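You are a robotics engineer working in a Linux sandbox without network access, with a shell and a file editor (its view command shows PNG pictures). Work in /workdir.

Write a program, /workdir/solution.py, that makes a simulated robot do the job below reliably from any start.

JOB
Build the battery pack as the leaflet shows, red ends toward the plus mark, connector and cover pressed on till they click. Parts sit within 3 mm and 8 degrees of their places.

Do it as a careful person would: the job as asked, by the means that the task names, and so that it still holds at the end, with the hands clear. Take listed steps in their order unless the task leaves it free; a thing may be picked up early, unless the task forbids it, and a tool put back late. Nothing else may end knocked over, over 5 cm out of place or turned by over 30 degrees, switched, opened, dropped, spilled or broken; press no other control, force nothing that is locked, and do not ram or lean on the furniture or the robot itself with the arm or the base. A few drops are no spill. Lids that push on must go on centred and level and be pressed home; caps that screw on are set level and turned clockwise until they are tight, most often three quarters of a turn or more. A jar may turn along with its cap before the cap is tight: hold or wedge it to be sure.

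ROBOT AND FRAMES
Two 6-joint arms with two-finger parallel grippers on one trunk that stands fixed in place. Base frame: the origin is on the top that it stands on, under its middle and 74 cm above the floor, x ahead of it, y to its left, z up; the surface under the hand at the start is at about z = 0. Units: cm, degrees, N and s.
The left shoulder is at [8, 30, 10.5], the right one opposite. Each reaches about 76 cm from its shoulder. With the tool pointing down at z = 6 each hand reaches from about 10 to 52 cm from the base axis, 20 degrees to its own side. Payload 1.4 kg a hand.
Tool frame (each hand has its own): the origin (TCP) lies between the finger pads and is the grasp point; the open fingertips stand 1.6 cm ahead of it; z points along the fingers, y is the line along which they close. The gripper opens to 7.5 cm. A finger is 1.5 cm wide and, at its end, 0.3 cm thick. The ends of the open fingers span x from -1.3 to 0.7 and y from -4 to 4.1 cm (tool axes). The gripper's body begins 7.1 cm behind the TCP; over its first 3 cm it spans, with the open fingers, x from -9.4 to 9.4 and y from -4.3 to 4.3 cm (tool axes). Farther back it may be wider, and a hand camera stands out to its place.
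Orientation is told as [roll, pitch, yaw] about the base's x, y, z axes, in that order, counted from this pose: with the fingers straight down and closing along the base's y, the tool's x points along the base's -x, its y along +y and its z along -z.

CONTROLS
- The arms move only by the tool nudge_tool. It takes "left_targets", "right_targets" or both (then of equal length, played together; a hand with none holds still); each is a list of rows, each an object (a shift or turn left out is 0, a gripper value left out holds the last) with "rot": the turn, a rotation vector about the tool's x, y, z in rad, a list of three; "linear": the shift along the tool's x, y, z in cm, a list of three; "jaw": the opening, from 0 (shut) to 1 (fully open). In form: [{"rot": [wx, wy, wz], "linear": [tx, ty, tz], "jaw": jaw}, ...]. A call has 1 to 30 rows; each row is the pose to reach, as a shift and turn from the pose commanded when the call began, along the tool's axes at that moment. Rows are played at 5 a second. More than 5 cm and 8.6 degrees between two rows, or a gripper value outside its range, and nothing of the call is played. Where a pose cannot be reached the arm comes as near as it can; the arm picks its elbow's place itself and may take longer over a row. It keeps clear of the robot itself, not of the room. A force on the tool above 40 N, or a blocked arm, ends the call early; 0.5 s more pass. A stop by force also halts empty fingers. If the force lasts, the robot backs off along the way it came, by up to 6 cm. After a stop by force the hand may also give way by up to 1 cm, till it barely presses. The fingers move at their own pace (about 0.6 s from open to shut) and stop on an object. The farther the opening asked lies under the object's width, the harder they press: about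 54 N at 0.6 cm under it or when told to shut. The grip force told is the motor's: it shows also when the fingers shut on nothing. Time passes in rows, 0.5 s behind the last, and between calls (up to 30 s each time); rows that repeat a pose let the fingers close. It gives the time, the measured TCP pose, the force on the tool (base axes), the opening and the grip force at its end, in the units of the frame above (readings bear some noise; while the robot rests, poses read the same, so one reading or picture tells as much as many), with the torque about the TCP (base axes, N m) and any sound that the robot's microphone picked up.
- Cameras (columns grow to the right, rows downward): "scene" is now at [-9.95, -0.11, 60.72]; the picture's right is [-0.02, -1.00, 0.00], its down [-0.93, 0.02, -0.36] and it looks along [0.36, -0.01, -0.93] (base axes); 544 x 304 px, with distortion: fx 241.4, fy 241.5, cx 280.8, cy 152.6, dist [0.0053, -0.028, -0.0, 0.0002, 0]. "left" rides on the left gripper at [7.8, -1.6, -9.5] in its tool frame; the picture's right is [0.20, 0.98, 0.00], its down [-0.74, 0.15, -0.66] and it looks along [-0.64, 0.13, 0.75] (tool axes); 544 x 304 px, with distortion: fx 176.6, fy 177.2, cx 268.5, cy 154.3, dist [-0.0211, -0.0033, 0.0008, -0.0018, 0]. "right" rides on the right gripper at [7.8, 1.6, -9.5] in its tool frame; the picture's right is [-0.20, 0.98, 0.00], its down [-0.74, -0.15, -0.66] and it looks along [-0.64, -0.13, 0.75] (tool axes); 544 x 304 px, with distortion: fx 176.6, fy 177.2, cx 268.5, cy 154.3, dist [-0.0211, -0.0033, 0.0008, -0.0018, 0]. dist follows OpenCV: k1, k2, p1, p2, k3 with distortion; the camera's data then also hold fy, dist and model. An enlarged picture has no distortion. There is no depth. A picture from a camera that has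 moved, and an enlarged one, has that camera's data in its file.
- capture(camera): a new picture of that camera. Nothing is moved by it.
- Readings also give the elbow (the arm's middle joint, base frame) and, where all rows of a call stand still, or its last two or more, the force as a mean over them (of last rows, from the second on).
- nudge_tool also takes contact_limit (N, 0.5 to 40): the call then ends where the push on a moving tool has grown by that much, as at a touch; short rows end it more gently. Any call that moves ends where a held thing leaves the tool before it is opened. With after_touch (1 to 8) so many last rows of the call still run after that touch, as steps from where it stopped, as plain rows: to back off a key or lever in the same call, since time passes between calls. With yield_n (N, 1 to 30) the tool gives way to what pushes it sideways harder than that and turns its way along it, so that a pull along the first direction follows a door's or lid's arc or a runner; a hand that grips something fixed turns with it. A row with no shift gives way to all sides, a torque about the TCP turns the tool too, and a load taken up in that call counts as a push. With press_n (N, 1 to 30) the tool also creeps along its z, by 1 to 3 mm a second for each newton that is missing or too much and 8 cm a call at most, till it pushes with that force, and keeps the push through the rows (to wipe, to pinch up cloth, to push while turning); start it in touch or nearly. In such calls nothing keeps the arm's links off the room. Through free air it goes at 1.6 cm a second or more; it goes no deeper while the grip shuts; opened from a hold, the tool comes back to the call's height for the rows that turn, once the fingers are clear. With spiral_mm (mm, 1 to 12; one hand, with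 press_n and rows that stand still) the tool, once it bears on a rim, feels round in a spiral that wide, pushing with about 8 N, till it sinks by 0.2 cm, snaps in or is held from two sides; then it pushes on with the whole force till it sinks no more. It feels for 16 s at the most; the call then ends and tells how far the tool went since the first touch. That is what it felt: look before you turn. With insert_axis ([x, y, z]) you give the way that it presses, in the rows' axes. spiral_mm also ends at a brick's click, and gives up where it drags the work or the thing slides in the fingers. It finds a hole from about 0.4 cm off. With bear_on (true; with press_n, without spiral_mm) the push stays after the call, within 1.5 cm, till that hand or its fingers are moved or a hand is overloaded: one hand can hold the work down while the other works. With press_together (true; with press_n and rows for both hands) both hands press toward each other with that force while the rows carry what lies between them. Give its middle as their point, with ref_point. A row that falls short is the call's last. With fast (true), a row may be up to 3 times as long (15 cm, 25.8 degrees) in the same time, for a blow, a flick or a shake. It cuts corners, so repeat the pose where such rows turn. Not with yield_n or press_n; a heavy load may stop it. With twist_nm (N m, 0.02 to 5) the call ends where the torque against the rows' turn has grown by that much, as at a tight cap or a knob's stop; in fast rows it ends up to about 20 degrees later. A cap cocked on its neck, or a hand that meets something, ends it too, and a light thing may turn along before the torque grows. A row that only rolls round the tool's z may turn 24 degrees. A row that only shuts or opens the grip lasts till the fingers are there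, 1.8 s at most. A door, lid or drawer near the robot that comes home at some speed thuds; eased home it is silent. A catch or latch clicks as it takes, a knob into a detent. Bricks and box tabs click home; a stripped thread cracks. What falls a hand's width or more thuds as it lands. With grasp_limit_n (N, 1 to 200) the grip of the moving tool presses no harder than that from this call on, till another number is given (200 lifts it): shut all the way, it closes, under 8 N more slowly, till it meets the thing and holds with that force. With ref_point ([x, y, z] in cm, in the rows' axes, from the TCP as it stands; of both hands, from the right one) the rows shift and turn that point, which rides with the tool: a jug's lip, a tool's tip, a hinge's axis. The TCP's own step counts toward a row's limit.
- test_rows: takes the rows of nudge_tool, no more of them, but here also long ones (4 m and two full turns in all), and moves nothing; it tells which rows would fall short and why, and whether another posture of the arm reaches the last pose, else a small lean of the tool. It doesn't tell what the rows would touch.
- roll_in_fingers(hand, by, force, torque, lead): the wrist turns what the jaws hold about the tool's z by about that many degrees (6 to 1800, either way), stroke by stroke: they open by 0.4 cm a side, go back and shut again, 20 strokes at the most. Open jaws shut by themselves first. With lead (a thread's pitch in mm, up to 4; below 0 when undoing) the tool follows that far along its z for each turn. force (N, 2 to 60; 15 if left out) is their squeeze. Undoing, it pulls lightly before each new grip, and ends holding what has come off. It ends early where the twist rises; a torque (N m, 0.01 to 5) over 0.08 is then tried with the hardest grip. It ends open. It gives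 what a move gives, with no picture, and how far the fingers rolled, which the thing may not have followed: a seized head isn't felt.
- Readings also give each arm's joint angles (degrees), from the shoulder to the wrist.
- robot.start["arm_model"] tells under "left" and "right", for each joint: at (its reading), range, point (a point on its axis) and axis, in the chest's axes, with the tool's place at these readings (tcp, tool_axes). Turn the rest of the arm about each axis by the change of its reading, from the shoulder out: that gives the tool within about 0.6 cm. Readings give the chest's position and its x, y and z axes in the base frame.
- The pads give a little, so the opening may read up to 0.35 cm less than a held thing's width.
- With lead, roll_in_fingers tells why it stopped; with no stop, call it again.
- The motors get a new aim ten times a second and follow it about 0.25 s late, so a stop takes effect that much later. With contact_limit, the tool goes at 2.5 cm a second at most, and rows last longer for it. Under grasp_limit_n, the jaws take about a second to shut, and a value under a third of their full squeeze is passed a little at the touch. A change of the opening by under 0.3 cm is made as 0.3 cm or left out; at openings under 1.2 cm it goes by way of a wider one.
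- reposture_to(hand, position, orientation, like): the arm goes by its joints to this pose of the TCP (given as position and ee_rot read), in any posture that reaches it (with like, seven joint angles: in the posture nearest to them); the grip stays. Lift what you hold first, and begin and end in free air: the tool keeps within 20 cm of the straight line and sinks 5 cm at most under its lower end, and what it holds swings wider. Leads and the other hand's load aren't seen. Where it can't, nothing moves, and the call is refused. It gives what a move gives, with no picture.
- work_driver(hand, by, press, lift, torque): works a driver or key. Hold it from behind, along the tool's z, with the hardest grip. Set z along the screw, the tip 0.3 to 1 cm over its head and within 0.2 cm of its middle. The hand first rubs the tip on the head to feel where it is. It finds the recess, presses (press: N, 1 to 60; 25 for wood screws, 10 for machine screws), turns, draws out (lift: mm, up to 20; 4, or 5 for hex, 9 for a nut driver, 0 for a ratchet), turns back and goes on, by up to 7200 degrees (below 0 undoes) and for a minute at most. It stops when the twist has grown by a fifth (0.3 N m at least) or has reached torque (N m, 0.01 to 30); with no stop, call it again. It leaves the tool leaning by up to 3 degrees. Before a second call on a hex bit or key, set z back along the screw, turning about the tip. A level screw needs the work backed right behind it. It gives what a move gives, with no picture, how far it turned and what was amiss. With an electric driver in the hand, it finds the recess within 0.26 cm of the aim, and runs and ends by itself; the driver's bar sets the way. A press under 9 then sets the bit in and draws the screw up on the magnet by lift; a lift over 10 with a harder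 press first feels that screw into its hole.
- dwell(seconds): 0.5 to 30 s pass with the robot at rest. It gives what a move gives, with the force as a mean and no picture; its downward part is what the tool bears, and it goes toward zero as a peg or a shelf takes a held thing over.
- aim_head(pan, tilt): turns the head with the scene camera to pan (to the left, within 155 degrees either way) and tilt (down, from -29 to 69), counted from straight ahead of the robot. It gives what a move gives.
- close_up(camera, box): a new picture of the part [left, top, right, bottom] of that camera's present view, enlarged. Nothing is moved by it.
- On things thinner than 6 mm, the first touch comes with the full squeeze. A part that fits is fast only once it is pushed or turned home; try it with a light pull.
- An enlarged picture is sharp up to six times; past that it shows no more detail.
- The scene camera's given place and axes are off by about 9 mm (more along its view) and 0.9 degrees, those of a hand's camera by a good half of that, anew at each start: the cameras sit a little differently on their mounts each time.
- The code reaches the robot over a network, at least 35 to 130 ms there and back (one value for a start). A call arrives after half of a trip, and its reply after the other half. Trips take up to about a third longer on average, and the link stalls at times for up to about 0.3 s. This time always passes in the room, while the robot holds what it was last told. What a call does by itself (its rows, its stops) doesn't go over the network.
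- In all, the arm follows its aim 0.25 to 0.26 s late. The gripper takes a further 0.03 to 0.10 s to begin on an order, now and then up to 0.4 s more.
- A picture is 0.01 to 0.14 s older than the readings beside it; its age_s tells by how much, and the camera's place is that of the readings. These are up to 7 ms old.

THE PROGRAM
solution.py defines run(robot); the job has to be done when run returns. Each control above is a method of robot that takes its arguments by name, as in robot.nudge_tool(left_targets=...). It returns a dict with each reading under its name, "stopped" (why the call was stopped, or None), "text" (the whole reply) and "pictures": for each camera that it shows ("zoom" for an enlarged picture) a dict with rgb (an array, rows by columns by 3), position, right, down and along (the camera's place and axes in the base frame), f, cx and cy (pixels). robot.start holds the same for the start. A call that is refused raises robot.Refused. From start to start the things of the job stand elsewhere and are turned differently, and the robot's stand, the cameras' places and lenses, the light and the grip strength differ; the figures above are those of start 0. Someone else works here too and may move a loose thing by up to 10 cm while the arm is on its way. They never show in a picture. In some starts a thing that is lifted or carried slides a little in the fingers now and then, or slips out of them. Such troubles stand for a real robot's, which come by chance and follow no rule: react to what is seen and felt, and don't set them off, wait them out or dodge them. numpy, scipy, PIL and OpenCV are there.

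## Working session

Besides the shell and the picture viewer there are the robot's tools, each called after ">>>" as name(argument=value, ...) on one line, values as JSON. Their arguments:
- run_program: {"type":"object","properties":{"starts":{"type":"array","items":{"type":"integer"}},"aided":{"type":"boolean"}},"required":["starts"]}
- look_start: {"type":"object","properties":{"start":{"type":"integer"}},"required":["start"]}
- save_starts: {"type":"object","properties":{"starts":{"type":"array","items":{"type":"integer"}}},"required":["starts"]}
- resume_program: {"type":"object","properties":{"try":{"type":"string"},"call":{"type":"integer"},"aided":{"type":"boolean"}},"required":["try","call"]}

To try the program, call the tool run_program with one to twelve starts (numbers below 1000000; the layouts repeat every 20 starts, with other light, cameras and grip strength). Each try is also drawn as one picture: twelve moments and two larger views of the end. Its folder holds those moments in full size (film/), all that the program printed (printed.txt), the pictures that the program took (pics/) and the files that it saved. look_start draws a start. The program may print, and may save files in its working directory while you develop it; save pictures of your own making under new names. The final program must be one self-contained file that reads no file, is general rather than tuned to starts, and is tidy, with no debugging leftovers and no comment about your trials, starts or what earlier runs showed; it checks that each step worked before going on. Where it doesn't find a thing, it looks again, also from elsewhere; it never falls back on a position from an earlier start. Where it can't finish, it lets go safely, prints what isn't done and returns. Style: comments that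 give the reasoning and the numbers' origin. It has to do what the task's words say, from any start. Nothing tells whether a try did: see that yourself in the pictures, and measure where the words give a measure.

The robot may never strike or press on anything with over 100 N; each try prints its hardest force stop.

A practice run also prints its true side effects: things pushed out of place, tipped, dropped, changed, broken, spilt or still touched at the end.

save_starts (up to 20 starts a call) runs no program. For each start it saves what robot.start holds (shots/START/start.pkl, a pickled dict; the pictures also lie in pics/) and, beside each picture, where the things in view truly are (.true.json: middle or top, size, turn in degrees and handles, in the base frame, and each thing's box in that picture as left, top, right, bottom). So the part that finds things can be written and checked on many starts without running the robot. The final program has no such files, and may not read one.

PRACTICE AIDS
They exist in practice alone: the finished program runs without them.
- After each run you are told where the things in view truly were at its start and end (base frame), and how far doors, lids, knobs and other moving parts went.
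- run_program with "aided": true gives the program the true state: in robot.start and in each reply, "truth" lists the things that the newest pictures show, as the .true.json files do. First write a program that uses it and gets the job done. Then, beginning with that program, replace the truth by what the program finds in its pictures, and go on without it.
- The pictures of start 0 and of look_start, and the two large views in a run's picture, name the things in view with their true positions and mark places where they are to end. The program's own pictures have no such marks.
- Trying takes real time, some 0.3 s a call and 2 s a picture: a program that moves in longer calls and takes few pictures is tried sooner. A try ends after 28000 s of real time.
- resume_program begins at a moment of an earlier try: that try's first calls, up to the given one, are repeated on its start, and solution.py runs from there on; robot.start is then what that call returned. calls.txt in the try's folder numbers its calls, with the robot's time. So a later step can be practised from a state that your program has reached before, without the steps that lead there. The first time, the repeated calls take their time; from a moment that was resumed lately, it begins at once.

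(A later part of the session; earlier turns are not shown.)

```bash
cd /workdir && cat dev/src/40_job.py | sed -n 1,560p
```

```text
# ------------------------------------------------------------------------------- parts

SAFE = 4.6          # what travels stays this high; the pack reaches to 3.3
AMPLE = 2.2         # opened so much wider than a part, the fingers clear the lugs that hold it
TROUBLES = 20       # so many, and the job is given up
# Where a part is tried, along and across its seat; the lead-ins catch 0.12 to each side.
TAPS = [(0, 0), (0, 0), (-.14, 0), (.14, 0), (0, .16), (0, -.16), (-.28, 0), (.28, 0),
        (-.14, .16), (.14, -.16), (-.14, -.16), (.14, .16)]
# A small sinking circle helps a part down the lead-ins; the soft arm follows only part of it.
WIGGLE = [(.4 * np.cos(a) * (i < 8), .4 * np.sin(a) * (i < 8), -.06 * i)
          for i, a in enumerate(np.arange(9) * np.pi / 4)]
HALF_TURN, TOPPLE, BACK = turn(180 * Z), turn(90 * X), frame(-7 * Z)


class Kind:
    """A sort of part: how to know it, hold it and set it in.

    depth: how far the fingertips reach down its sides. slides: places for them along it,
    toward the camera, the best first. entry: the height that its foot has to clear.
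    proud: felt to stay higher than this over its seat, it has caught on a wall.
    room: how much wider than the part the fingers may open at the seat. catch: how high
    its catch, if it has one, holds it over its seat till it is pressed.
    """

    def __init__(self, name, shape, key, depth, slides, entry, proud, room=.8, catch=0, keyed=False):
        self.name, self.shape, self.key, self.entry, self.proud = name, shape, key, entry, proud
        self.release, self.catch = shape.size[1] + room, catch
        self.turns = np.array([HERE] if keyed else [HERE, HALF_TURN])
        self.width, self.halo = shape.size[1], Shape([centred(shape.size + .4, WHITE)])
        holds = [(yaw, slide, .5 * rank) for yaw in (0, 180) for rank, slide in enumerate(slides)]
        if shape.size[0] < 5:       # a short part can be shifted about by its ends, too
            holds += [(90, 0, 1), (-90, 0, 1)]
        grasps, costs = [], []
        for (yaw, slide, cost), lean in itertools.product(holds, (0, 8, -8, 16, -16, 25, -25, 34, -34)):
            # Leaning about the closing line gains reach; the tip's lower corner keeps its depth.
            height = shape.high[2] - depth + np.ptp(TIP_X) / 2 * abs(np.sin(np.radians(lean)))
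            grasps.append(turn(yaw * Z) @ frame((slide, 0, height), np.diag([1, -1, -1]))
                          @ turn(lean * Y) @ frame(-TIP_MIDDLE))
            costs.append(cost + (lean / 14) ** 2)
        self.grasps, self.costs = np.array(grasps), np.array(costs)
        self.endwise = np.abs(self.grasps[:, 0, 1]) > .5
        self.upright, self.forms = self, [self]
        if shape.size[2] > 2 * self.width:
            # A thin part topples when it falls. Flat, it is a kind of its own, and is held by
            # an end to leave room for the other hand.
            end = shape.size[0] / 2 - .6
            flat = Kind(name, shape.posed(TOPPLE), key, self.width - .05, (end, -end), entry, proud)
            flat.upright = self
            self.forms.append(flat)

    def span(self, grasp):
        """The part's size between the fingers."""
        return self.shape.size[np.abs(grasp[:3, 1]).argmax()]

    def opening(self, grasp, wider=AMPLE):
        return min(self.span(grasp) + wider, WIDE)

    def raised(self, poses, height=SAFE):
        """The poses with the part's foot at a height."""
        foot = carry(poses, self.shape.box)[..., 2].min(-1)
        return shifted(poses, np.maximum(height - foot, 0)[..., None] * Z)


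class Part:
    def __init__(self, kind, pose):
        self.kind, self.pose = kind, pose
        self.home = pose            # where it last stood free


BOARD = Kind("board", board_shape(), GREEN, .72, (0, 2.4, -2.4, 4.5, -4.5), RIM, .35)
PLATES = {name: Kind(f"{name} plate", plate_shape(colour), colour, .72, (0, .6, -.6), RIM, .35)
          for name, colour in (("blue", BLUE), ("white", WHITE), ("red", RED))}
CELL = Kind("cell", cell_shape(), TEAL, 1.22, (0, .8, -.8), FLOOR + 1.8, .85, room=.35, keyed=True)
CONNECTOR = Kind("connector", connector_shape(), YELLOW, .7, (0, .5, -.5), SOCKET_RIM, .3, catch=.15)
COVER = Kind("cover", cover_shape(), RED, .85, (1, 2.5, 4, 6), FLOOR + 1.8, .6, catch=.15, keyed=True)

# The leaflet's steps, each with its parts and their seats. The plus mark is at -y.
TO_PLUS = turn(-90 * Z)
STEPS = [
    [Part(BOARD, frame((BOARD_X, 0, FLOOR + .9)) @ TO_PLUS)],
    [Part(PLATES[name], frame((-.365, PLATE_PITCH * place, FLOOR + .9)))
     for name, place in (("blue", 1.5), ("white", .5), ("white", -.5), ("red", -1.5))],
    [Part(CELL, frame((RIB_X + CHANNEL_PITCH * x, PLATE_PITCH * y, FLOOR + .9)) @ TO_PLUS)
     for x in (.5, -.5) for y in (1, 0, -1)],
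    [Part(CONNECTOR, frame((0, SOCKET_Y, FLOOR + .8)))],
    [Part(COVER, frame((0, 0, RIM + .6)) @ TO_PLUS)],
]


def things(parts):
    return [(part.kind.shape, part.pose) for part in parts]


def clearance(group, points, far=3.):
    """The least room between a set of points (or each of several sets) and a group of things."""
    return np.min([shape.clearance(pose, points, far).min(-1) for shape, pose in group], 0)


def surest(fits):
    return max(fits, key=lambda fit: fit.quality)


def around(shape, pose, margin):
    return carry(pose, shape.box + margin * np.sign(shape.box))


# --------------------------------------------------------------------------------- job

class Job:
    def __init__(self, robot):
        self.rig = Rig(robot)
        self.open = [seat for step in STEPS for seat in step]
        self.loose, self.built = [], []
        self.unchecked = None       # seat, arm and hand pose of a part just set in
        self.pads, self.leaflets = [], []
        self.clearings = None       # the bare table round each point of TABLE_GRID
        self.busy = None
        self.head_mount = None      # from the head camera's read pose to its true one
        self.failures = []          # arms and hand poses that have gone wrong
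        self.stray = None           # a part that may lie anyhow near its pose
        self.phantoms = []          # parts that weren't to be had where they seemed to be

    def others(self, *but):
        """Everything on the table that is known."""
        return [(JIG, HERE), *self.pads, *things(p for p in self.loose + self.built if p not in but)]

    @property
    def tall(self):
        return [*self.leaflets, (ROBOT, self.rig.base)]

    # -- looking

    def find_jig(self, view):
        """Fixes the frame on the jig, and learns the head camera's mount from it."""
        search, told = Search(view, [TABLE_TOP]), view.pose
        search.hide([arm.limbs for arm in self.rig.arms])
        found = search.find(JIG, JIG_BLUE, lambda p: norm(p, axis=1) < 75)
        if not found or found[0][1] < .6:
            raise Trouble("the jig isn't to be seen")
        fit = Fit(JIG, found[0][0], [view], [], (.7, .7, 1, .03, .03, 1.5), reaches=(14, 6, 2.5))
        # The camera's own place is the less sure one: the jig stands on the table.
        sight = fit.pose[:3, 3] - view.eye
        self.rig.base = inv(shifted(fit.pose, -sight * fit.pose[2, 3] / sight[2]))
        view.pose = inv(fit.pose) @ told
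        self.head_mount = inv(self.rig.base @ told) @ view.pose
        self.pads, self.leaflets = list(search.pads()), search.leaflets()

    def survey(self):
        """Looks over the table with the head's camera."""
        self.park()
        self.rig.call("aim_head", pan=0, tilt=60)
        view = self.rig.look("scene", zoom=2.85)
        if self.head_mount is None:
            self.find_jig(view)
        else:
            view.pose = view.pose @ self.head_mount
        self.loose = []
        self.clearings = self.collect(view, [arm.limbs for arm in self.rig.arms]).clearings(TABLE_GRID)

    def fit_loose(self, kind, guess, view, others, doubt=1):
        """Fits a part that rests on its foot; the long cover may lie aslant on a mat's edge."""
        spread = (.3, .3, .3, .03, 1.5, 2) if kind is COVER else (.2, .2, .003, .03, .2, 3)
        reach = max(doubt * view.f / norm(guess[:3, 3] - view.eye) / 2, 5)
        return Fit(kind.shape, guess, [view], others, np.multiply(spread, (doubt, doubt, 1, 1, 1, 1)),
                   guess, (reach, max(reach / 3, 4), 2.5))

    def fit_along(self, kind, pose, view, others, doubt=1):
        """Shade can hide a white plate's end, and the board's chips can be taken for each
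        other; so these are tried farther along their length, too."""
        slides = (0, 1, -1, 2, -2) if kind.key in (WHITE, GREEN) else (0,)
        return surest(self.fit_loose(kind, guess, view, others, doubt)
                      for guess in pose @ frame(np.outer(slides, X)))

    def identify(self, search, kind, region, others):
        """Fits of a kind in a view, the surest first. Their merit is the share of colour
        times the share of edges that fit."""
        found = []
        for pose, share in search.find(kind.shape, kind.key, region):
            fit = self.fit_along(kind, pose, search.view, others)
            if clearance(others, fit.pose[None, :3, 3]) > -.1:      # not inside another thing
                found.append((share * fit.quality, fit))
        note("   identify", kind.name, [(round(float(m), 2), *p.pose[:2, 3].round(1).tolist()) for m, p in found])
        return sorted(found, key=lambda f: -f[0])

    def collect(self, view, hidden):
        """Adds the parts that are still wanted and that a view shows."""
        search = Search(view, [TABLE_TOP, *self.pads])
        search.hide([*hidden, (JIG, HERE), *self.tall, *things(self.built)])
        # Large parts first: their red and white is then not taken for a plate's.
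        for kind in (COVER, CELL, BOARD, CONNECTOR, *PLATES.values()):
            search.hide([(p.kind.halo, p.pose) for p in self.loose])
            count = sum(seat.kind is kind for seat in self.open) - len(self.known(kind))
            if count > 0:
                found = self.identify(search, kind, self.near_work, self.others())
                self.loose += [Part(kind, fit.pose) for merit, fit in found
                               if self.credible(kind, fit.pose, merit)][:count]
        return search

    def credible(self, kind, pose, merit):
        """Even in shade a part shows half its colour and half its edges. More is asked of white,
        which any glint passes for, and where nothing was to be had before."""
        doubts = sum(p.kind is kind and norm(between(p.pose, pose)[:3]) < 3 for p in self.phantoms)
        outside = JIG.clearance(HERE, carry(pose, kind.shape.box)).min() > -.3
        return outside and merit > .24 + .1 * (doubts + (kind.key == WHITE))

    def look_round(self, arm):
        self.collect(arm.look(zoom=1.9), [arm.fingers, self.rig.partner(arm).limbs])

    def known(self, kind):
        return [part for part in self.loose if part.kind is kind]

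    def taken(self, kind, pose, but=None):
        """Whether another part of the kind is known to be at a pose."""
        return any(part.kind is kind and norm(between(part.pose, pose)[:3]) < 1.3
                   for part in self.loose + self.built if part is not but)

    def comb(self, kind):
        """Looks for a part with the hands' cameras, from all round each arm's foot."""
        for arm, swing in itertools.product(self.rig.arms, (130, 90, 50, 10, -30)):
            self.park(but=arm)
            self.swing(arm, np.r_[swing, DRAWN_IN[1], 0])
            self.look_round(arm)
            if self.known(kind):
                return
        missed = [part for part in self.phantoms if part.kind is kind]
        raise Trouble(f"no {kind.name} is to be seen", *missed[-1:])

    def near_work(self, points):
        """Where parts may lie: round the jig, but not on a leaflet, which pictures them too."""
        free = clearance(self.tall, points[:, None] + 5 * Z) > 0
        return free & (norm(points, axis=1) < 46) & (carry(inv(self.rig.base), points)[:, 0] > -8)

    def calibrate(self, arm):
        """Finds where the hand's camera sits, from the fingers in its picture."""
        for gap, spread, reaches in ((7., (.4, .4, .3, .5, .5, .5), (40, 16, 6, 3)),
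                                     (1.5, (.1, .1, .05, .1, .1, .1), (8, 3))):
            arm.set_gap(gap)
            shape, hand = arm.fingers
            view = arm.look(carry(hand, np.array(list(itertools.product(
                (-3, 1.5), (-gap / 2 - 2, gap / 2 + 2), (-3, 2.5))))), 2.3)
            fit = Fit(shape, hand, [view], self.others(), spread, frame(hand[:3, 3]), reaches)
            # Where the camera sits unusually far off, one fit gets only part of the way.
            again = Fit(shape, fit.pose, [view], self.others(), spread, reaches=reaches)
            fit = again if again.quality > fit.quality + .2 else fit
            if fit.quality < .3:
                raise Trouble("the fingers aren't to be made out")
            arm.mount = inv(fit.pose) @ view.pose

    def anchor(self, arm, view):
        """Corrects a hand camera's view by the jig in it; gives the hand's true pose."""
        shape, sway, others = JIG, np.repeat((.3, 1), 3), self.others()[1:]
        if self.open[0].kind is COVER:
            # The cover's edges look like the case's, and the strip left to see tells little.
            shape, sway, others = BED, .4 * sway, [(CASE, HERE), *others]

        def fitted(doubt, reaches):
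            hand = view.pose @ inv(arm.mount)
            held = [(arm.load.kind.shape, hand @ arm.grip)] if arm.load else []
            return Fit(shape, HERE, [view], [(arm.fingers[0], hand), *held, *others],
                       doubt * sway, frame(hand[:3, 3]), reaches)

        fit = fitted(1, (16, 6, 3))
        if fit.quality < .55:       # the case's many parallel edges can be taken for each other
            fit = surest([fit, fitted(2, (32, 12, 6, 3))])
        view.pose = inv(fit.pose) @ view.pose
        fit = fitted(.2, (2.5,))
        view.pose = inv(fit.pose) @ view.pose
        if fit.quality < .25:
            raise Trouble("the jig isn't to be made out")
        return view.pose @ inv(arm.mount)

    def sight_jig(self, arm, view):
        arm.learn(self.anchor(arm, view))

    def touch_jig(self, arm):
        """Pictures tell the fingers' distance from the camera to 3 mm only. A look while
        they stand on the case's floor tells it better."""
        poses = np.array([seat.pose for seat in STEPS[2]])
        cost = self.efforts(arm, CELL, CELL.grasps, poses, []) + CELL.costs
        place, grasp = np.unravel_index(cost.argmin(), cost.shape)
        hand = poses[place] @ CELL.grasps[grasp]
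        self.travel(arm, shifted(hand, 3 * Z), 0)
        self.sight_jig(arm, self.look_at_tips(arm))
        arm.trim(shifted(hand, .8 * Z), .1)
        arm.shift(-2.4 * Z, longest=(.4, 8))
        view = self.look_at_tips(arm)
        hand = self.anchor(arm, view)
< truncated lines 290-305 >
...e black case and cover.
        eyes, tips = cameras[:, None, :3, 3], carry(stands, np.array([(0, 0, TIP), (-3, 0, -2)]))
        ground = eyes + (tips - eyes) * eyes[..., 2:] / (eyes - tips)[..., 2:]
        dark = [(JIG, HERE), *things(p for p in self.loose if p.kind is COVER)]
        shaded = clearance(dark, ground) < 4
        for first in (True, False, False):
            _, joints, room = arm.solve(stands)
            best = np.argmin(cost + 100 * (room < 6) + 20 * first * shaded)
            self.travel(arm, stands[best])
            if first:
                self.calibrate(arm)
                view = arm.look()
                found = Search(view, [TABLE_TOP]).find(JIG, JIG_BLUE, lambda p: norm(p, axis=1) < 20)
                if not found:
                    raise Trouble("the hand's camera doesn't see the jig")
                view = arm.rig.look(arm.side, inv(found[0][0]) @ view.pose, around(JIG, HERE, 1), 1.8)
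                view.pose = inv(Fit(JIG, HERE, [view], [], (.4, .4, .6, 3, 3, 2),
                                    reaches=(24, 10, 4)).pose) @ view.pose
            else:
                view = arm.look(around(JIG, HERE, 0), 1.8)
            self.sight_jig(arm, view)
            cost += 6 * np.exp(-(norm(joints - joints[best], axis=1) / 50) ** 2)
        self.touch_jig(arm)
        arm.met_jig = True

    def sight_part(self, arm, part, view):
        """Finds a loose part's pose anew in a view of the hand's camera: by its colours, and
        by its edges alone, as a face in the arm's shadow loses its colour. True if it lies
        about where it was thought to; otherwise its grasp has to be planned again."""
        kind, before, others = part.kind, part.pose, [arm.fingers, *self.others(part)]
        search = Search(view, [TABLE_TOP, *self.pads])
        search.hide([arm.fingers])
        # Moved along its length, the cover still fits by its sides; only its red patch tells.
        far = 11 if kind is COVER else 2
        found = self.identify(search, kind, lambda p: kind.shape.clearance(before, p) < far, others)
        fits = [fit for _, fit in found if not self.taken(kind, fit.pose, but=part)]
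        fit = surest([*fits[:1], self.fit_along(kind, before, view, others, 2.5)])
        note("   sighted", [round(float(f.quality), 2) for f in (*fits[:1], fit)], between(before, fit.pose))
        # A round cell shows few edges. Bright metal can show 0.45 of a white plate's, and the
        # cover's sides make half of its own.
        if fit.quality > {CELL: .35, PLATES["white"]: .48, COVER: .55}.get(kind, .42):
            part.pose = max(fit.pose @ kind.turns, key=lambda p: p[:3, 0] @ before[:3, 0])
            return norm(between(before, part.pose) / (2.5, 2.5, 2.5, 15, 15, 15)) < 1
        count = len(self.known(kind))
        self.loose.remove(part)
        self.phantoms.append(part)
        self.look_round(arm)
        if len(self.known(kind)) < count:
            raise Trouble(f"the {kind.name} isn't where it was")
        return False

    def sight_load(self, arm, view, first=False):
        """Finds how the held part sits in the fingers. One view tells too little of its depth
        and pitch; those are kept as they were when it was taken. Between the pads it can only
        slide along, so a later look moves it across only if that fits much better."""
        kind, pose = arm.load.kind, arm.hand @ arm.grip
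        closing, up = arm.hand[:3, 1], pose[:3, 2]
        pivot = frame(carry(arm.hand, (TIP - .3) * Z), np.c_[np.cross(closing, up), closing, up])
        free, slid = (Fit(kind.shape, pose, [view], [arm.fingers, *self.others()], spread, pivot)
                      for spread in ((.15, .04, .003, .03, .03, .3), (.2, .002, .003, .02, .02, .02)))
        fit = free if first or free.quality > slid.quality + .2 else slid
        note("   load q%.2f" % fit.quality, fit.step[:6], "FREE" * (fit is free and not first))
        if fit.quality < .1:
            raise Trouble(f"the {kind.name} isn't to be made out in the fingers")
        arm.grip = inv(arm.hand) @ fit.pose

    def still_there(self, arm, part):
        """A last look from right over a part: someone else may have moved it meanwhile."""
        view = self.look_at_tips(arm, part.kind)
        fit = self.fit_loose(part.kind, part.pose, view, [arm.fingers, *self.others(part)])
        note("   last %s q%.2f n%d" % (part.kind.name, fit.quality, fit.count), between(part.pose, fit.pose))
        return fit.quality > .25

    def look_at_tips(self, arm, kind=CELL):
        """One picture of the fingertips, a part's near half and what lies round them."""
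        half = min(kind.shape.size[0] / 2, 5.5)
        return arm.look(carry(arm.hand, np.array([(half + 1, 0, 2), (-1, 0, 2)])), 2.)

    # -- planning

    def efforts(self, arm, kind, grasps, poses, obstacles, wider=AMPLE):
        """What each grasp costs at each pose; without end where it can't be had."""
        hands = (poses[:, None] @ grasps).reshape(-1, 4, 4)
        above = (kind.raised(poses)[:, None] @ grasps).reshape(-1, 4, 4)
        readings, joints, room = arm.solve(np.vstack([hands, above]))
        room = room.reshape(2, -1).min(0)
        cost = np.where(room > 3, np.maximum(10 - room, 0) / 4, np.inf)
        # With the elbow bent by over 135 degrees the gripper comes close to its own arm;
        # by under 38, a small step of the hand is a large one of the joints.
        elbow = joints[:, 2].reshape(2, -1)
        cost += (np.maximum(elbow[0] - 135, 0) + np.maximum(38 - elbow.min(0), 0)) / 2
        for failed, hand in self.failures:
            if failed is arm:
                cost += 5 * np.exp(-np.sum((between(hands, hand) / (3, 3, 3, 25, 25, 25)) ** 2, 1))
        able = np.flatnonzero(np.isfinite(cost))
        opened = [hand_points(kind.opening(grasp, wider)) for grasp in grasps]
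        fingers, body = (np.array(points)[able % len(grasps)] for points in zip(*opened))
        for at, points, keep, group in (
                (hands, fingers, .4, [*obstacles, *self.leaflets]),
                (hands, body, 1.5, [*obstacles, *self.leaflets, TABLE_TOP]),
                (readings, np.hstack([fingers, body]), 1., [(ROBOT, HERE)])):
            clear = clearance(group, carry(at[able], points), keep + 1.5)
            cost[able] += np.where(clear > keep - 1, 12 * np.maximum(keep - clear, 0), np.inf)
        # The robot halts its hand up to 2 cm short of its own body, so more room there is better.
        cost[able] += 2 * np.maximum(2.5 - clear, 0)
        return cost.reshape(len(poses), -1)

    def clear_places(self, part):
        """Poses in which a part could stand on the bare table, the nearest to the jig first."""
        shape = part.kind.shape
        # The fingers want 2 cm round it; the table counts as clear along its middle line.
        line = np.linspace(-.5, .5, 7)[:, None] * shape.size[0] * X
        spots = TABLE_GRID[::2, ::6][self.clearings[::2, ::6] > 2 + shape.size[1] / 2]
        turns = turn(np.arange(0, 360, 45)[:, None] * Z)
        poses = (frame(spots - shape.low[2] * Z)[:, None] @ turns).reshape(-1, 4, 4)
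        lines = carry(poses, line)
        cells = np.round(lines - TABLE_GRID[0, 0])[..., :2].astype(int)
        cells = np.clip(cells, 0, np.subtract(self.clearings.shape, 1))
        room = self.clearings[cells[..., 0], cells[..., 1]].min(1)
        poses = poses[np.minimum(room, clearance(self.others(part), lines, 5)) > 2 + shape.size[1] / 2]
        return poses[np.argsort(norm(poses[:, :2, 3], axis=1), kind="stable")][:240]

    def plan(self, seats):
        """The arm, the part, the grasp, the seat and the pose to go on with. Parts of a kind
        are shared out among their seats so that as many as can go straight in. Where none
        can, the seat is None and the pose a place on the table from which the part can."""
        kind = seats[0].kind
        seats = [seat for seat in seats if seat.kind is kind]
        parts = self.known(kind)

        def costs(poses, obstacles):        # by pose, arm and grasp
            return np.stack([self.efforts(arm, kind, kind.grasps, np.array(poses), obstacles)
                             for arm in self.rig.arms], 1)

        taking = np.vstack([costs([part.pose], self.others(part)) for part in parts]) + kind.costs
        taking += [[.3 * (arm is not self.busy)] for arm in self.rig.arms]
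        seating = np.array([costs(seat.pose @ kind.turns, []) for seat in seats])
        seating[..., kind.endwise] = np.inf
        direct = taking[:, None, None] + seating
        least = np.minimum(direct.min((2, 3, 4)), 1e3)
        p, s = min(zip(*linear_sum_assignment(least)), key=lambda pair: least[pair])
        if least[p, s] > 10 and len(places := self.clear_places(parts[p])):
            resting = costs(places, self.others(parts[p]))
            onward = (resting + kind.costs + seating[s].min(0)).min((1, 2), keepdims=True)
            detour = taking[p] + resting + onward
            if detour.min() + 6 < least[p, s]:
                place, a, g = np.unravel_index(detour.argmin(), detour.shape)
                return self.rig.arms[a], parts[p], kind.grasps[g], None, places[place]
        if least[p, s] == 1e3:
            self.phantoms.append(parts[p])
            raise Trouble(f"no grasp brings the {kind.name} to its seat")
        t, a, g = np.unravel_index(direct[p, s].argmin(), direct[p, s].shape)
        return self.rig.arms[a], parts[p], kind.grasps[g], seats[s], seats[s].pose @ kind.turns[t]

    # -- moving

    @staticmethod
    def routes(start, end):
        """Ways between joint angles, the plainest first: straight or drawn in, and with the
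        wrist turned on the way, afterwards or beforehand."""
        shorter = max(start, end, key=lambda joints: joints[2])[1:5]
        for wrist, (share, via) in itertools.product(
                ((start[5], end[5]), start[5], end[5]),
                ((0, shorter), (.5, DRAWN_IN[0]), (1, DRAWN_IN[0]), (1, DRAWN_IN[1]), (1, shorter))):
            stops = np.array([start, start, end, end])
            stops[1:3, 1:5] += share * (via - stops[1:3, 1:5])
            stops[1:3, 5] = wrist
            yield np.vstack([np.linspace(a, b, int(norm(b - a) / 5) + 2)[1:]
                             for a, b in zip(stops, stops[1:]) if norm(b - a) > 0] + [end])

    def leeway(self, hands, readings, points, robot=ROBOT):
        """The room that a hand's points have from what stands tall. The way to the robot's
        own body is told better by the readings than through the jig's frame."""
        return np.min([clearance([(robot, HERE)], carry(readings, points)),
                       *[clearance([leaflet], carry(hands, points)) for leaflet in self.leaflets]], 0)

    def swing(self, arm, end, gap=None):
        """Takes the arm to joint angles, by the way that keeps best off what stands tall."""
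        bodies = [(np.vstack(hand_points(max(arm.gap, gap or 0))), ROBOT)]
        if arm.load:
            edges = np.vstack(np.linspace(*np.split(arm.load.kind.shape.box, 2), 9))
            bodies.append((carry(arm.grip, edges), POSTS))
        least = np.inf
        for joints in self.routes(arm.joints, end):
            hands, readings = arm.hands_at(joints), arm.linkage.forward(joints)[0]
            lowest = np.min([carry(hands, points)[..., 2].min(1) for points, _ in bodies], 0)
            lift = np.maximum(min(SAFE, lowest[-1]) - lowest, 0)[:, None] * Z
            hands, readings = shifted(hands, lift), shifted(readings, lift)
            clear = [self.leeway(hands, readings, *body) for body in bodies]
            # 2.5 cm of room are enough; one close pass counts for more than many fair ones.
            risk = np.sum(np.maximum(2.5 - np.array(clear), 0) ** 4)
            if risk < .7 * least - .1:
                least, poses = risk, readings
            if least < .1:
                break
        if not arm.play(list(poses), gap):
            raise Trouble("the arm was stopped on its way")

    def travel(self, arm, hand, gap=None):
        self.park(but=arm)
        _, (end,), (room,) = arm.solve(hand[None])
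        if room < 0:
            raise Trouble("a pose is out of reach")
        self.swing(arm, end, gap)

    def park(self, but=None):
        """One arm works at a time, while the other is parked."""
        for arm in self.rig.arms:
            if arm is not but and norm(arm.joints - PARKED) > 10:
                self.swing(arm, PARKED)
        self.busy = but

    def rise(self, arm, height=SAFE):
        """Lifts the hand and its load to the height for travelling."""
        points = carry(arm.hand @ arm.grip, arm.load.kind.shape.box) if arm.load else arm.tips
        arm.shift(max(height + .2 - points[:, 2].min(), 0) * Z, longest=(1.2, 8))
        note("   rise lag", round(norm(between(arm.read, arm.commanded)[:3]), 2)) if norm(between(arm.read, arm.commanded)[:3]) > .7 else 0
        # A free hand comes to rest within a centimetre of its command.
        if arm.load and norm(between(arm.read, arm.commanded)[:3]) > 1.6:
            arm.relax()
            part = arm.unload()
            arm.set_gap(arm.gap + 1)
            raise Trouble(f"the {part.kind.name} is held back by something", part)

    def step_aside(self, arm, kind, hand):
        """Thin parts are looked at between the open fingers from 4 cm beside the hand's pose,
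        where their faces show."""
        aside = frame(np.sign(arm.mount[1, 3]) * 4 * (kind is not COVER) * Y)
        stands = hand @ np.array([aside, inv(aside), HERE])
        readings, _, room = arm.solve(stands)
        good = (room > 1) & (self.leeway(stands, readings, np.vstack(hand_points(WIDE))) > 2.2)
        self.travel(arm, stands[np.argmax(good | (0, 0, 1))], WIDE)

    def feel(self, arm, level):
        """Sets the fingertips on what lies under them, with about 3 N; tells how far over
        a level that is, or without end if the arm was stopped on the way."""
        landed = arm.shift((level - .7 - arm.tips[:, 2].min()) * Z, longest=(.4, 8))
        if not landed:
            # Near its own body the robot cuts a move short. If it allows one more small step
            # and the hand doesn't follow, it was the ground that held the hand back.
            height = arm.read[2, 3]
            landed = arm.shift(-.4 * Z) and height - arm.read[2, 3] < .1
        arm.relax()
        return arm.tips[:, 2].min() - level if landed else np.inf

    def sound(self, arm, part):
        """How much higher than thought the ground beside a part is, if it is free to touch.
        The hand is never 0.9 cm off, so then it has met something else."""
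        ground = part.pose[2, 3] + part.kind.shape.low[2]
        landed = arm.tips + (ground + .35 - arm.tips[:, 2].min()) * Z
        if clearance(self.others(part), landed) < .25:
            return 0
        over = self.feel(arm, ground)
        note("   sound", round(over, 2))
        return over if over < .9 else 0
```

```bash
cd /workdir && cat dev/src/40_job.py | sed -n 560,1010p
```

```text
    def pick(self, arm, part, grasp):
        """Takes a part up, unless it turns out to lie elsewhere."""
        kind = part.kind
        self.step_aside(arm, kind, kind.raised(part.pose) @ grasp)
        view = arm.look(around(kind.shape, part.pose, 1), 2 if kind.shape.size[0] > 10 else 2.6)
        if not self.sight_part(arm, part, view):
            return
        over = kind.shape.high[2] - carry(grasp, TIP * Z)[2] + .5
        self.travel(arm, kind.raised(part.pose) @ grasp, kind.opening(grasp))
        arm.trim(shifted(part.pose @ grasp, over * Z), .1)
        if not self.still_there(arm, part):
            return self.rise(arm)
        if kind is not COVER:
            sight = part.pose[:3, 3] - view.eye
            part.pose = shifted(part.pose, sight / sight[2] * self.sound(arm, part))
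        arm.trim(part.pose @ grasp, .07)
        self.take_hold(arm, part)
        self.loose.remove(part)
        part.home = part.pose
        self.sight_load(arm, self.look_at_tips(arm, kind), first=True)
        self.rise(arm)

    def take_hold(self, arm, part):
        kind = part.kind
        arm.set_gap(0)
        # The pads square the part up and centre it.
        grip = inv(arm.hand) @ part.pose
        square = Rotation.align_vectors([Y], [grip[:3, :3] @ np.round(grip[1, :3])])[0].as_matrix()
        grip = frame(grip[:3, 3] * (1, 0, 1), square @ grip[:3, :3])
        # Shut on a part, the fingers press with about 54 N.
        if not arm.grips(kind.span(inv(grip))) or arm.reading("grasp_force") < 20:
            arm.set_gap(kind.opening(inv(grip)))
            raise Trouble(f"the fingers didn't close on the {kind.name}", part)
        arm.load, arm.grip = part, grip

    def line_up(self, arm, pose):
        """Brings the held part just over a pose. The readings are good for a short way only,
        so it is looked at till the last correction is a small one."""
        kind = arm.load.kind
        goal = kind.raised(pose, kind.entry + .45)
        for _ in range(4):
            view = self.look_at_tips(arm, kind)
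            self.sight_jig(arm, view)
            self.sight_load(arm, view)
            miss = carry(arm.hand @ arm.grip, kind.shape.box) - carry(goal, kind.shape.box)
            note("   miss", np.abs(miss).max(0))
            near = np.abs(miss).max() < .5
            arm.trim(goal @ inv(arm.grip), .04 if near else .15)
            if near:
                return

    def work_in(self, arm, pose):
        """Lowers the held part into its seat.

        The soft arm gives about 5 N for each centimetre that the command lies beyond what it
        touches. A part that bears on a wall jams when it is dragged, so it is lifted and
        set on again a little aside.
        """
        kind = arm.load.kind
        self.travel(arm, kind.raised(pose) @ inv(arm.grip))
        depth = min(kind.entry - carry(pose, kind.shape.box)[:, 2].min(), 1.8)
        away = -unit(np.cross(np.cross(Z, arm.hand[:3, 0]), Z))
        # Glare lengthens the part's near end, so it seems 0.06 cm nearer the camera than it
        # is. A plate's far wall has no lead-in, so plates keep 0.05 toward the near one.
        aim = shifted(pose, -.06 * away * (kind is not COVER) - .05 * X * (kind in PLATES.values()))
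        wall, limit = 0, kind.proud
        for tap, (along, across) in enumerate(TAPS):
            self.line_up(arm, shifted(aim, along * away + across * np.cross(Z, away)))
            down = (arm.hand @ arm.grip)[2, 3] - pose[2, 3] + max(.9 - depth, 0)
            arm.shift(-down * Z, longest=(.25, 8))
            if kind is not CELL:
                arm.play(shifted(arm.commanded, WIGGLE))
            arm.relax()
            held = arm.hand @ arm.grip
            miss = between(pose, held)
            note("left", miss, along, across)
            if norm(miss[:2]) < .6 and miss[2] < limit:
                return
            # A wall's top is felt 0.1 cm too high. If it seems higher still, the part hangs
            # lower than thought, and so lies farther along the camera's line of sight.
            ray, lower = held[:3, 3] - (arm.hand @ arm.mount)[:3, 3], miss[2] - depth - .1
            if tap == 0 and lower > .12:
                arm.grip = inv(arm.hand) @ shifted(held, -ray / ray[2] * min(lower, .5))
            height = between(pose, arm.hand @ arm.grip)[2]
            if height > kind.proud:
                # Heights may all be felt too high or too low. A wall's top, once felt, shows
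                # that: the seat lies well under it.
                wall = max(wall, height)
                limit = np.clip(wall - depth + kind.catch + .1, kind.proud, kind.proud + .2)
                limit = min(limit, wall - .2)
            arm.shift(max(depth + .6 - height, .5) * Z)
        raise Trouble(f"the {kind.name} doesn't go into its seat")

    def looks_seated(self, arm, part, hand):
        self.rise(arm)
        self.step_aside(arm, part.kind, shifted(hand, 3 * Z))
        view = arm.look(around(part.kind.shape, part.pose, 0), 2.)
        self.sight_jig(arm, view)
        fit = Fit(part.kind.shape, part.pose, [view], [arm.fingers, *self.others(part)],
                  (.05, .003, .3, .03, 2, .03), part.pose, (16, 6, 3))
        note("seated", part.kind.name, between(part.pose, fit.pose).round(2), round(fit.quality, 2))
        # With one end on a wall a part slopes by 4 degrees or more.
        return -.4 < fit.step[2] < .2 + part.kind.catch and abs(fit.step[4]) < 3 and fit.quality > .15

    def handiest(self, part):
        """An arm, and its hand's pose with the fingertips on the middle of a part's top. The
        arm at work and its present posture are the best known."""
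        kind = part.kind
        touches = shifted(kind.grasps, kind.shape.high * Z - carry(kind.grasps, TIP_MIDDLE[None])[:, 0])
        cost = np.array([self.efforts(arm, kind, touches, part.pose[None], [])[0] + kind.costs
                         + 5 * (arm is not self.busy)
                         + norm(between(arm.hand, part.pose @ touches)[:, 3:], axis=1) / 30
                         for arm in self.rig.arms])
        a, t = np.unravel_index(cost.argmin(), cost.shape)
        return self.rig.arms[a], part.pose @ touches[t]

    def poise(self, part, gap):
        """Brings fingertips over the middle of a part's top."""
        arm, hand = self.handiest(part)
        self.travel(arm, part.kind.raised(part.pose) @ inv(part.pose) @ hand, gap)
        self.sight_jig(arm, self.look_at_tips(arm, part.kind))
        arm.trim(shifted(hand, 1.2 * Z), .07)
        return arm, hand

    def feels_seated(self, part):
        """With one end on a wall, a part's middle stands 0.45 cm too high."""
        arm, _ = self.poise(part, 0)
        over = self.feel(arm, carry(part.pose, part.kind.shape.high * Z)[2])
        note("   felt", round(over, 2))
        self.rise(arm)
        return abs(over - part.kind.catch) < .3

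    def press_home(self, part):
        """Presses on the part's middle; true once its catch is heard. Through a grip the
        bending wrist would prise it up again, and on a single point it would tip; so the
        fingertips stand on it, a little apart."""
        arm, hand = self.poise(part, .4 * part.kind.width)
        for _ in range(16):
            # Catches take at 24 N at the most; the robot stops itself at 40 N.
            if self.rig.latched or arm.reading("wrist_force")[2] > 30:
                break
            drift = np.clip(between(hand, arm.hand)[:3], -.2, .2) * (1, 1, 0)
            arm.shift(-.7 * Z - drift, longest=(.25, 8))
            note("   press", between(hand, arm.hand), arm.reading("wrist_force"))
        arm.relax()
        self.rise(arm)
        return self.rig.latched

    def place(self, arm, seat, pose, grasp):
        part = arm.load
        self.rig.latched = False
        self.work_in(arm, pose)
        arm.set_gap(part.kind.release)
        part.pose, arm.load = pose, None
        self.built.append(part)
        self.unchecked = seat, arm, pose @ grasp

    def check(self, seat, arm, hand):
        """Makes sure of the part that was set in last. If it doesn't sit, it is taken out."""
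        part, kind = self.built[-1], seat.kind
        # A picture tells heights poorly, so touch has the last word; but not on the connector,
        # whose middle rises too little when one end rides on the socket's low rim.
        seated = (self.looks_seated(arm, part, hand)
                  or kind is not CONNECTOR and self.feels_seated(part))
        if seated and (not kind.catch or self.press_home(part)):
            self.open.remove(seat)
            self.unchecked = None
            return
        self.unchecked, self.stray = None, self.built.pop()
        if looker := self.locate(part):
            self.fetch(looker, part)
        raise Trouble(f"the {kind.name} doesn't sit in its seat")

    def set_down(self, arm, pose):
        """Stands the held part on the table and lets it go."""
        part = arm.load
        self.travel(arm, part.kind.raised(pose) @ inv(arm.grip))
        arm.trim(shifted(pose, .7 * Z) @ inv(arm.grip), .2)
        arm.shift(-1.6 * Z, longest=(.25, 8))
        arm.relax()
        arm.set_gap(part.kind.opening(inv(arm.grip)))
        part.pose, arm.load = pose, None
        self.loose.append(part)
        self.rise(arm)

    def free_hands(self):
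        """Gets the hands up and empty, whatever has gone wrong."""
        for arm in self.rig.arms:
            self.rise(arm, 8)       # over the arms' feet, too
            if not (part := arm.load):
                continue
            places = np.array([*self.clear_places(part), part.home])
            cost = self.efforts(arm, part.kind, inv(arm.grip)[None], places, self.others())
            if part.kind is COVER and np.isinf(cost.min()):     # it has no room but on the pack
                self.place(arm, self.open[0], self.open[0].pose, inv(arm.grip))
                self.rise(arm)
            else:
                cost[-1] = 10       # its old place is the second choice
                self.set_down(arm, places[cost.argmin()])

    # -- getting back what has fallen

    def look_twice(self, part):
        """An arm, and its searches of two views of a part's place, from 4.5 cm to either side.
        Where the place is hard to reach they are taken from nearer the jig's front."""
        place, ways = part.pose, np.array(list(itertools.product(range(0, 180, 30), (0, 5, 10))))
        spots = (*place[:2, 3], SAFE + 1.2) + ways[:, 1:] * unit((-10, 0, 0) - place[:3, 3] * (1, 1, 0))
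        yaws = np.degrees(np.arctan2(place[1, 0], place[0, 0])) + ways[:, :1]
        pairs = (frame(spots) @ turn(yaws * Z))[:, None] @ frame(np.outer((-4.5, 4.5), Y))
        cost = np.array([self.efforts(arm, CELL, CELL.grasps, np.vstack(pairs), [], WIDE)
                         .reshape(len(pairs), 2, -1).sum(1) + CELL.costs + (arm is not self.busy)
                         + 3 * np.sin(np.radians(ways[:, :1])) + ways[:, 1:] for arm in self.rig.arms])
        a, pair, grasp = np.unravel_index(cost.argmin(), cost.shape)
        arm, searches = self.rig.arms[a], []
        for hand in pairs[pair] @ CELL.grasps[grasp]:
            self.failures.append((arm, hand))
            self.travel(arm, hand, WIDE)
            self.failures.pop()
            view = arm.look(zoom=1.9)
            # The jig makes the view more exact, unless the cover hides an unknown part of it.
            if JIG.clearance(HERE, place[None, :3, 3], 9) < 6 and part.kind is not COVER:
                self.sight_jig(arm, view)
            searches.append(Search(view, []))
            searches[-1].hide([arm.fingers, *self.tall, *[(p.kind.halo, p.pose) for p in self.loose]])
        return arm, searches

    def may_rest(self, kind, pose):
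        """Whether a part could lie so: the right way up for its kind, on something and in nothing."""
        def gap(*but):
            others = [TABLE_TOP, *self.others(*but)]
            skins = np.vstack([carry(at, shape.skin[0]) for shape, at in others])
            return min(clearance(others, carry(pose, kind.shape.skin[0])),
                       clearance([(kind.shape, pose)], skins))

        inside = self.built if kind is COVER else []        # the cover is hollow
        return pose[2, 2] > .6 and gap() < .7 and gap(*inside) > -.55 and not self.taken(kind, pose)

    def guesses(self, part, first, second):
        """Kinds and rough poses for a stray part: in a seat, or within 13 cm of where it was
        lost, on the table, the jig, the case or the cells."""
        def near(points):
            return norm((points - part.pose[:3, 3])[..., :2], axis=-1) < 13

        yield from ((seat.kind, seat.pose) for seat in self.open
                    if seat.kind is part.kind.upright and near(seat.pose[:3, 3]))
        for kind, level in itertools.product(part.kind.upright.forms, (.01, FLOOR, RIM, FLOOR + 1.8)):
            first.supports = [(Shape([centred((400, 400, level), TABLE)]), frame(level / 2 * Z))]
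            found = [pose for pose, _ in first.find(kind.shape, kind.key, near)]
            for pose in [pose for pose in found if not self.taken(kind, pose)][:2]:
                pose = first.climb(kind.shape, kind.key, pose, second)[-1]
                if kind is CELL:        # it is round, so any side may count as its top
                    pose = pose @ turn(np.degrees(np.arctan2(-pose[2, 1], pose[2, 2])) * X)
                yield from ((kind, pose), (kind, pose @ HALF_TURN))

    def locate(self, part):
        """Finds how a stray part lies; gives the arm that has seen it, if any."""
        self.loose = [other for other in self.loose if other is not part]
        for _ in range(2):
            arm, searches = self.look_twice(part)
            found = []
            for kind, guess in self.guesses(part, *searches):
                fit = Fit(kind.shape, guess, [search.view for search in searches], self.others(),
                          (.2, .15, .2, .1 if kind is CELL else 5, 2, 2), guess)
                shares = [s.score(kind.shape, kind.key, fit.pose[None])[1] for s in searches]
                merit, way = np.mean(shares) * fit.quality, norm(between(part.pose, fit.pose)[:2])
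                if merit > .2 and self.may_rest(kind, fit.pose):
                    found.append((merit - .01 * way, way, kind, fit.pose))      # nearer is likelier
            note("   located", [(round(float(m), 2), f is f.upright, *p[:3, 3].round(1).tolist()) for m, _, f, p in sorted(found, key=lambda f: -f[0])[:4]])
            if not found:
                self.phantoms.append(part)
                return None
            _, way, part.kind, part.pose = max(found, key=lambda f: f[0])
            if way < 4:         # else it is looked at from nearer
                break
        return arm

    def fetch(self, looker, part):
        """Takes a part up however it lies, and turns it upright. It may lie among other things,
        so the fingers open only a little wider than it is."""
        kind, wider = part.kind, (1.2, .5)
        cost = np.array([[self.efforts(arm, kind, kind.grasps, part.pose[None], self.others(), w)[0]
                          + kind.costs + 2 * (arm is not looker) - w for w in wider]
                         for arm in self.rig.arms])
        if np.isinf(cost.min()):
            raise Trouble(f"no grasp reaches the {kind.name}")
        a, w, g = np.unravel_index(cost.argmin(), cost.shape)
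        arm, grasp = self.rig.arms[a], kind.grasps[g]
        note("   fetch", arm.side, wider[w], grasp[:3, 3], grasp[:3, 2], cost.min().round(1), part.pose[:3, 3], part.pose[:3, 2])
        self.failures.append((arm, part.pose @ grasp))
        over = kind.shape.high[2] - carry(grasp, TIP * Z)[2] + .7
        hover = part.pose @ frame(over * Z)
        self.travel(arm, kind.raised(hover) @ grasp, kind.opening(grasp, wider[w]))
        arm.trim(hover @ grasp, .07)
        # A flat part has to be taken right at the ground, so the fingers go on till they bear.
        arm.shift(-(over + .5 * (kind is not kind.upright)) * part.pose[:3, 2], longest=(.4, 8))
        arm.relax()
        self.take_hold(arm, part)
        self.rise(arm)
        self.sight_load(arm, self.look_at_tips(arm, kind), first=True)
        if kind is not kind.upright:
            self.hand_over(arm)
        self.stray = None

    def meeting(self, giver, taker):
        """Where two hands can both hold a toppled part, each leaning by 45 degrees to its own
        side: the pose of the part as an upright one, and both grasps on it."""
        kind = giver.load.kind.upright
        poses = np.array([self.rig.base @ frame((x, 0, z)) @ turn(yaw * Z) @ turn(roll * X)
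                          for x, z, yaw, roll in itertools.product(
                              (24, 32), (12, 17), range(0, 360, 30), (-45, 45))])

        def costs(arm, grasps):
            return sum(self.efforts(arm, kind, grasps @ step, poses, []) for step in (HERE, BACK))

        taking, plans = costs(taker, kind.grasps) + kind.costs, []
        for held in inv(giver.grip @ giver.load.kind.turns @ TOPPLE):
            cost = taking + costs(giver, held[None])
            for g, grasp in enumerate(kind.grasps):
                fingers, body = (carry(grasp, points) for points in hand_points(kind.opening(grasp)))
                cost[:, g] += (12 * max(.8 - giver.fingers[0].clearance(held, fingers).min(), 0)
                               + max(6 - cdist(body, carry(held, hand_points(0)[1])).min(), 0))
            p, g = np.unravel_index(cost.argmin(), cost.shape)
            plans.append((cost.min(), poses[p], held, kind.grasps[g]))
        cost, *plan = min(plans, key=lambda plan: plan[0])
        note("   hand over", cost.round(1), (inv(self.rig.base) @ plan[0])[:3, 3], plan[0][:3, 0], plan[1][:3, 3], plan[1][:3, 0], plan[2][:3, 3], plan[2][:3, 0])
        if cost > 15:
            raise Trouble(f"the hands can't pass the {kind.name} between them")
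        return plan

    def hand_over(self, giver):
        """Stands a toppled part up by passing it to the other hand, at right angles to the first."""
        taker = self.rig.partner(giver)
        lying, (pose, held, grasp) = giver.load, self.meeting(giver, taker)
        part, views = Part(lying.kind.upright, pose), []
        # Each hand comes and goes along its own fingers.
        self.travel(giver, pose @ held @ BACK)
        self.swing(taker, taker.solve((pose @ grasp @ BACK)[None])[1][0], part.kind.opening(grasp))
        try:
            giver.trim(pose @ held, .2)
            for aside in (-2.5, 2.5):       # across the part, so that its long edges tell its depth
                taker.trim(pose @ frame(aside * Y) @ grasp @ frame(-3.5 * Z), .5)
                views.append(taker.look(around(part.kind.shape, pose, 1.5), 2.))
            fit = Fit(part.kind.shape, giver.hand @ inv(held), views, [giver.fingers, *self.others()],
                      np.repeat((.4, 3), 3), reaches=(28, 10, 4, 2.5))
            if fit.quality < .3:
                raise Trouble(f"the {part.kind.name} isn't to be made out in the other hand")
            part.pose, part.home = fit.pose, lying.home
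            for short in (2, 0):
                taker.trim(fit.pose @ grasp @ frame(-short * Z), .1)
            self.take_hold(taker, part)
            giver.load = None
            giver.set_gap(giver.gap + 1.2)
        finally:
            for arm in sorted((giver, taker), key=lambda arm: arm.load is not None):
                arm.play([arm.commanded @ BACK])

    def retrieve(self):
        """Sees to a stray part. It may have fallen into a seat, or stand well where it is."""
        part = self.stray
        if arm := self.locate(part):
            kind, corners = part.kind, carry(part.pose, part.kind.shape.box)
            seats = [(seat, pose) for seat in self.open for pose in seat.pose @ kind.turns
                     if seat.kind is kind
                     and np.all(np.abs(between(pose, part.pose)) < (.35, .35, .45, 8, 8, 8))]
            if seats:
                seat, part.pose = seats[0]
                self.built.append(part)
                self.unchecked = seat, *self.handiest(part)
            # A thin part's roll is hard to tell from above, and the pads right up to 30 degrees.
            elif (kind is not kind.upright or np.any(np.abs(part.pose[2, :2]) > (.14, .5))
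                  or corners[:, 2].min() > .9 or JIG.clearance(HERE, corners).min() < 1):
                self.fetch(arm, part)
        self.stray = None

    # -- the whole job

    def advance(self):
        """Brings one more part to its seat, or nearer to it."""
        seats = next(seats for step in STEPS if (seats := [seat for seat in step if seat in self.open]))
        kind = seats[0].kind
        if not self.known(kind):
            self.comb(kind)
        # A hand pose counts as a failure till it has proved good, so another is tried next.
        for _ in range(3):
            arm, part, grasp, seat, pose = self.plan(seats)
            self.failures.append((arm, part.pose @ grasp))
            self.pick(arm, part, grasp)
            if arm.load:
                break
        else:
            raise Trouble(f"the {kind.name} keeps turning up elsewhere")
        self.failures[-1] = arm, pose @ grasp
        if seat:
            self.place(arm, seat, pose, grasp)
        else:
            self.set_down(arm, pose)
        self.failures.pop()

    def build(self):
        """After any trouble the hands are freed and the table is looked over anew."""
        for _ in range(TROUBLES):
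            try:
                self.free_hands()
                if self.stray:
                    self.retrieve()
                    self.free_hands()
                self.survey()
                for arm in self.rig.arms:
                    if not arm.met_jig:
                        self.meet_jig(arm)
                while self.open:
                    if not self.unchecked:
                        self.advance()
                    if self.unchecked:
                        self.check(*self.unchecked)
                return
            except self.rig.mishaps as mishap:
                note("TROUBLE", mishap)
                print(f"Trouble: {mishap}.")
                self.stray = getattr(mishap, "stray", None) or self.stray

    def withdraw(self):
        """Lets go of what is still held and takes the hands clear."""
        for _ in range(3):
            with contextlib.suppress(*self.rig.mishaps):
                self.free_hands()
                self.park()
                return
        print("Not done: the hands aren't clear.")


def run(robot):
    job = Job(robot)
    try:
        job.build()
    finally:
        job.withdraw()
    if job.open:
        print("Not done:", ", ".join(seat.kind.name for seat in job.open))
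    else:
        print("The pack is built.")
```

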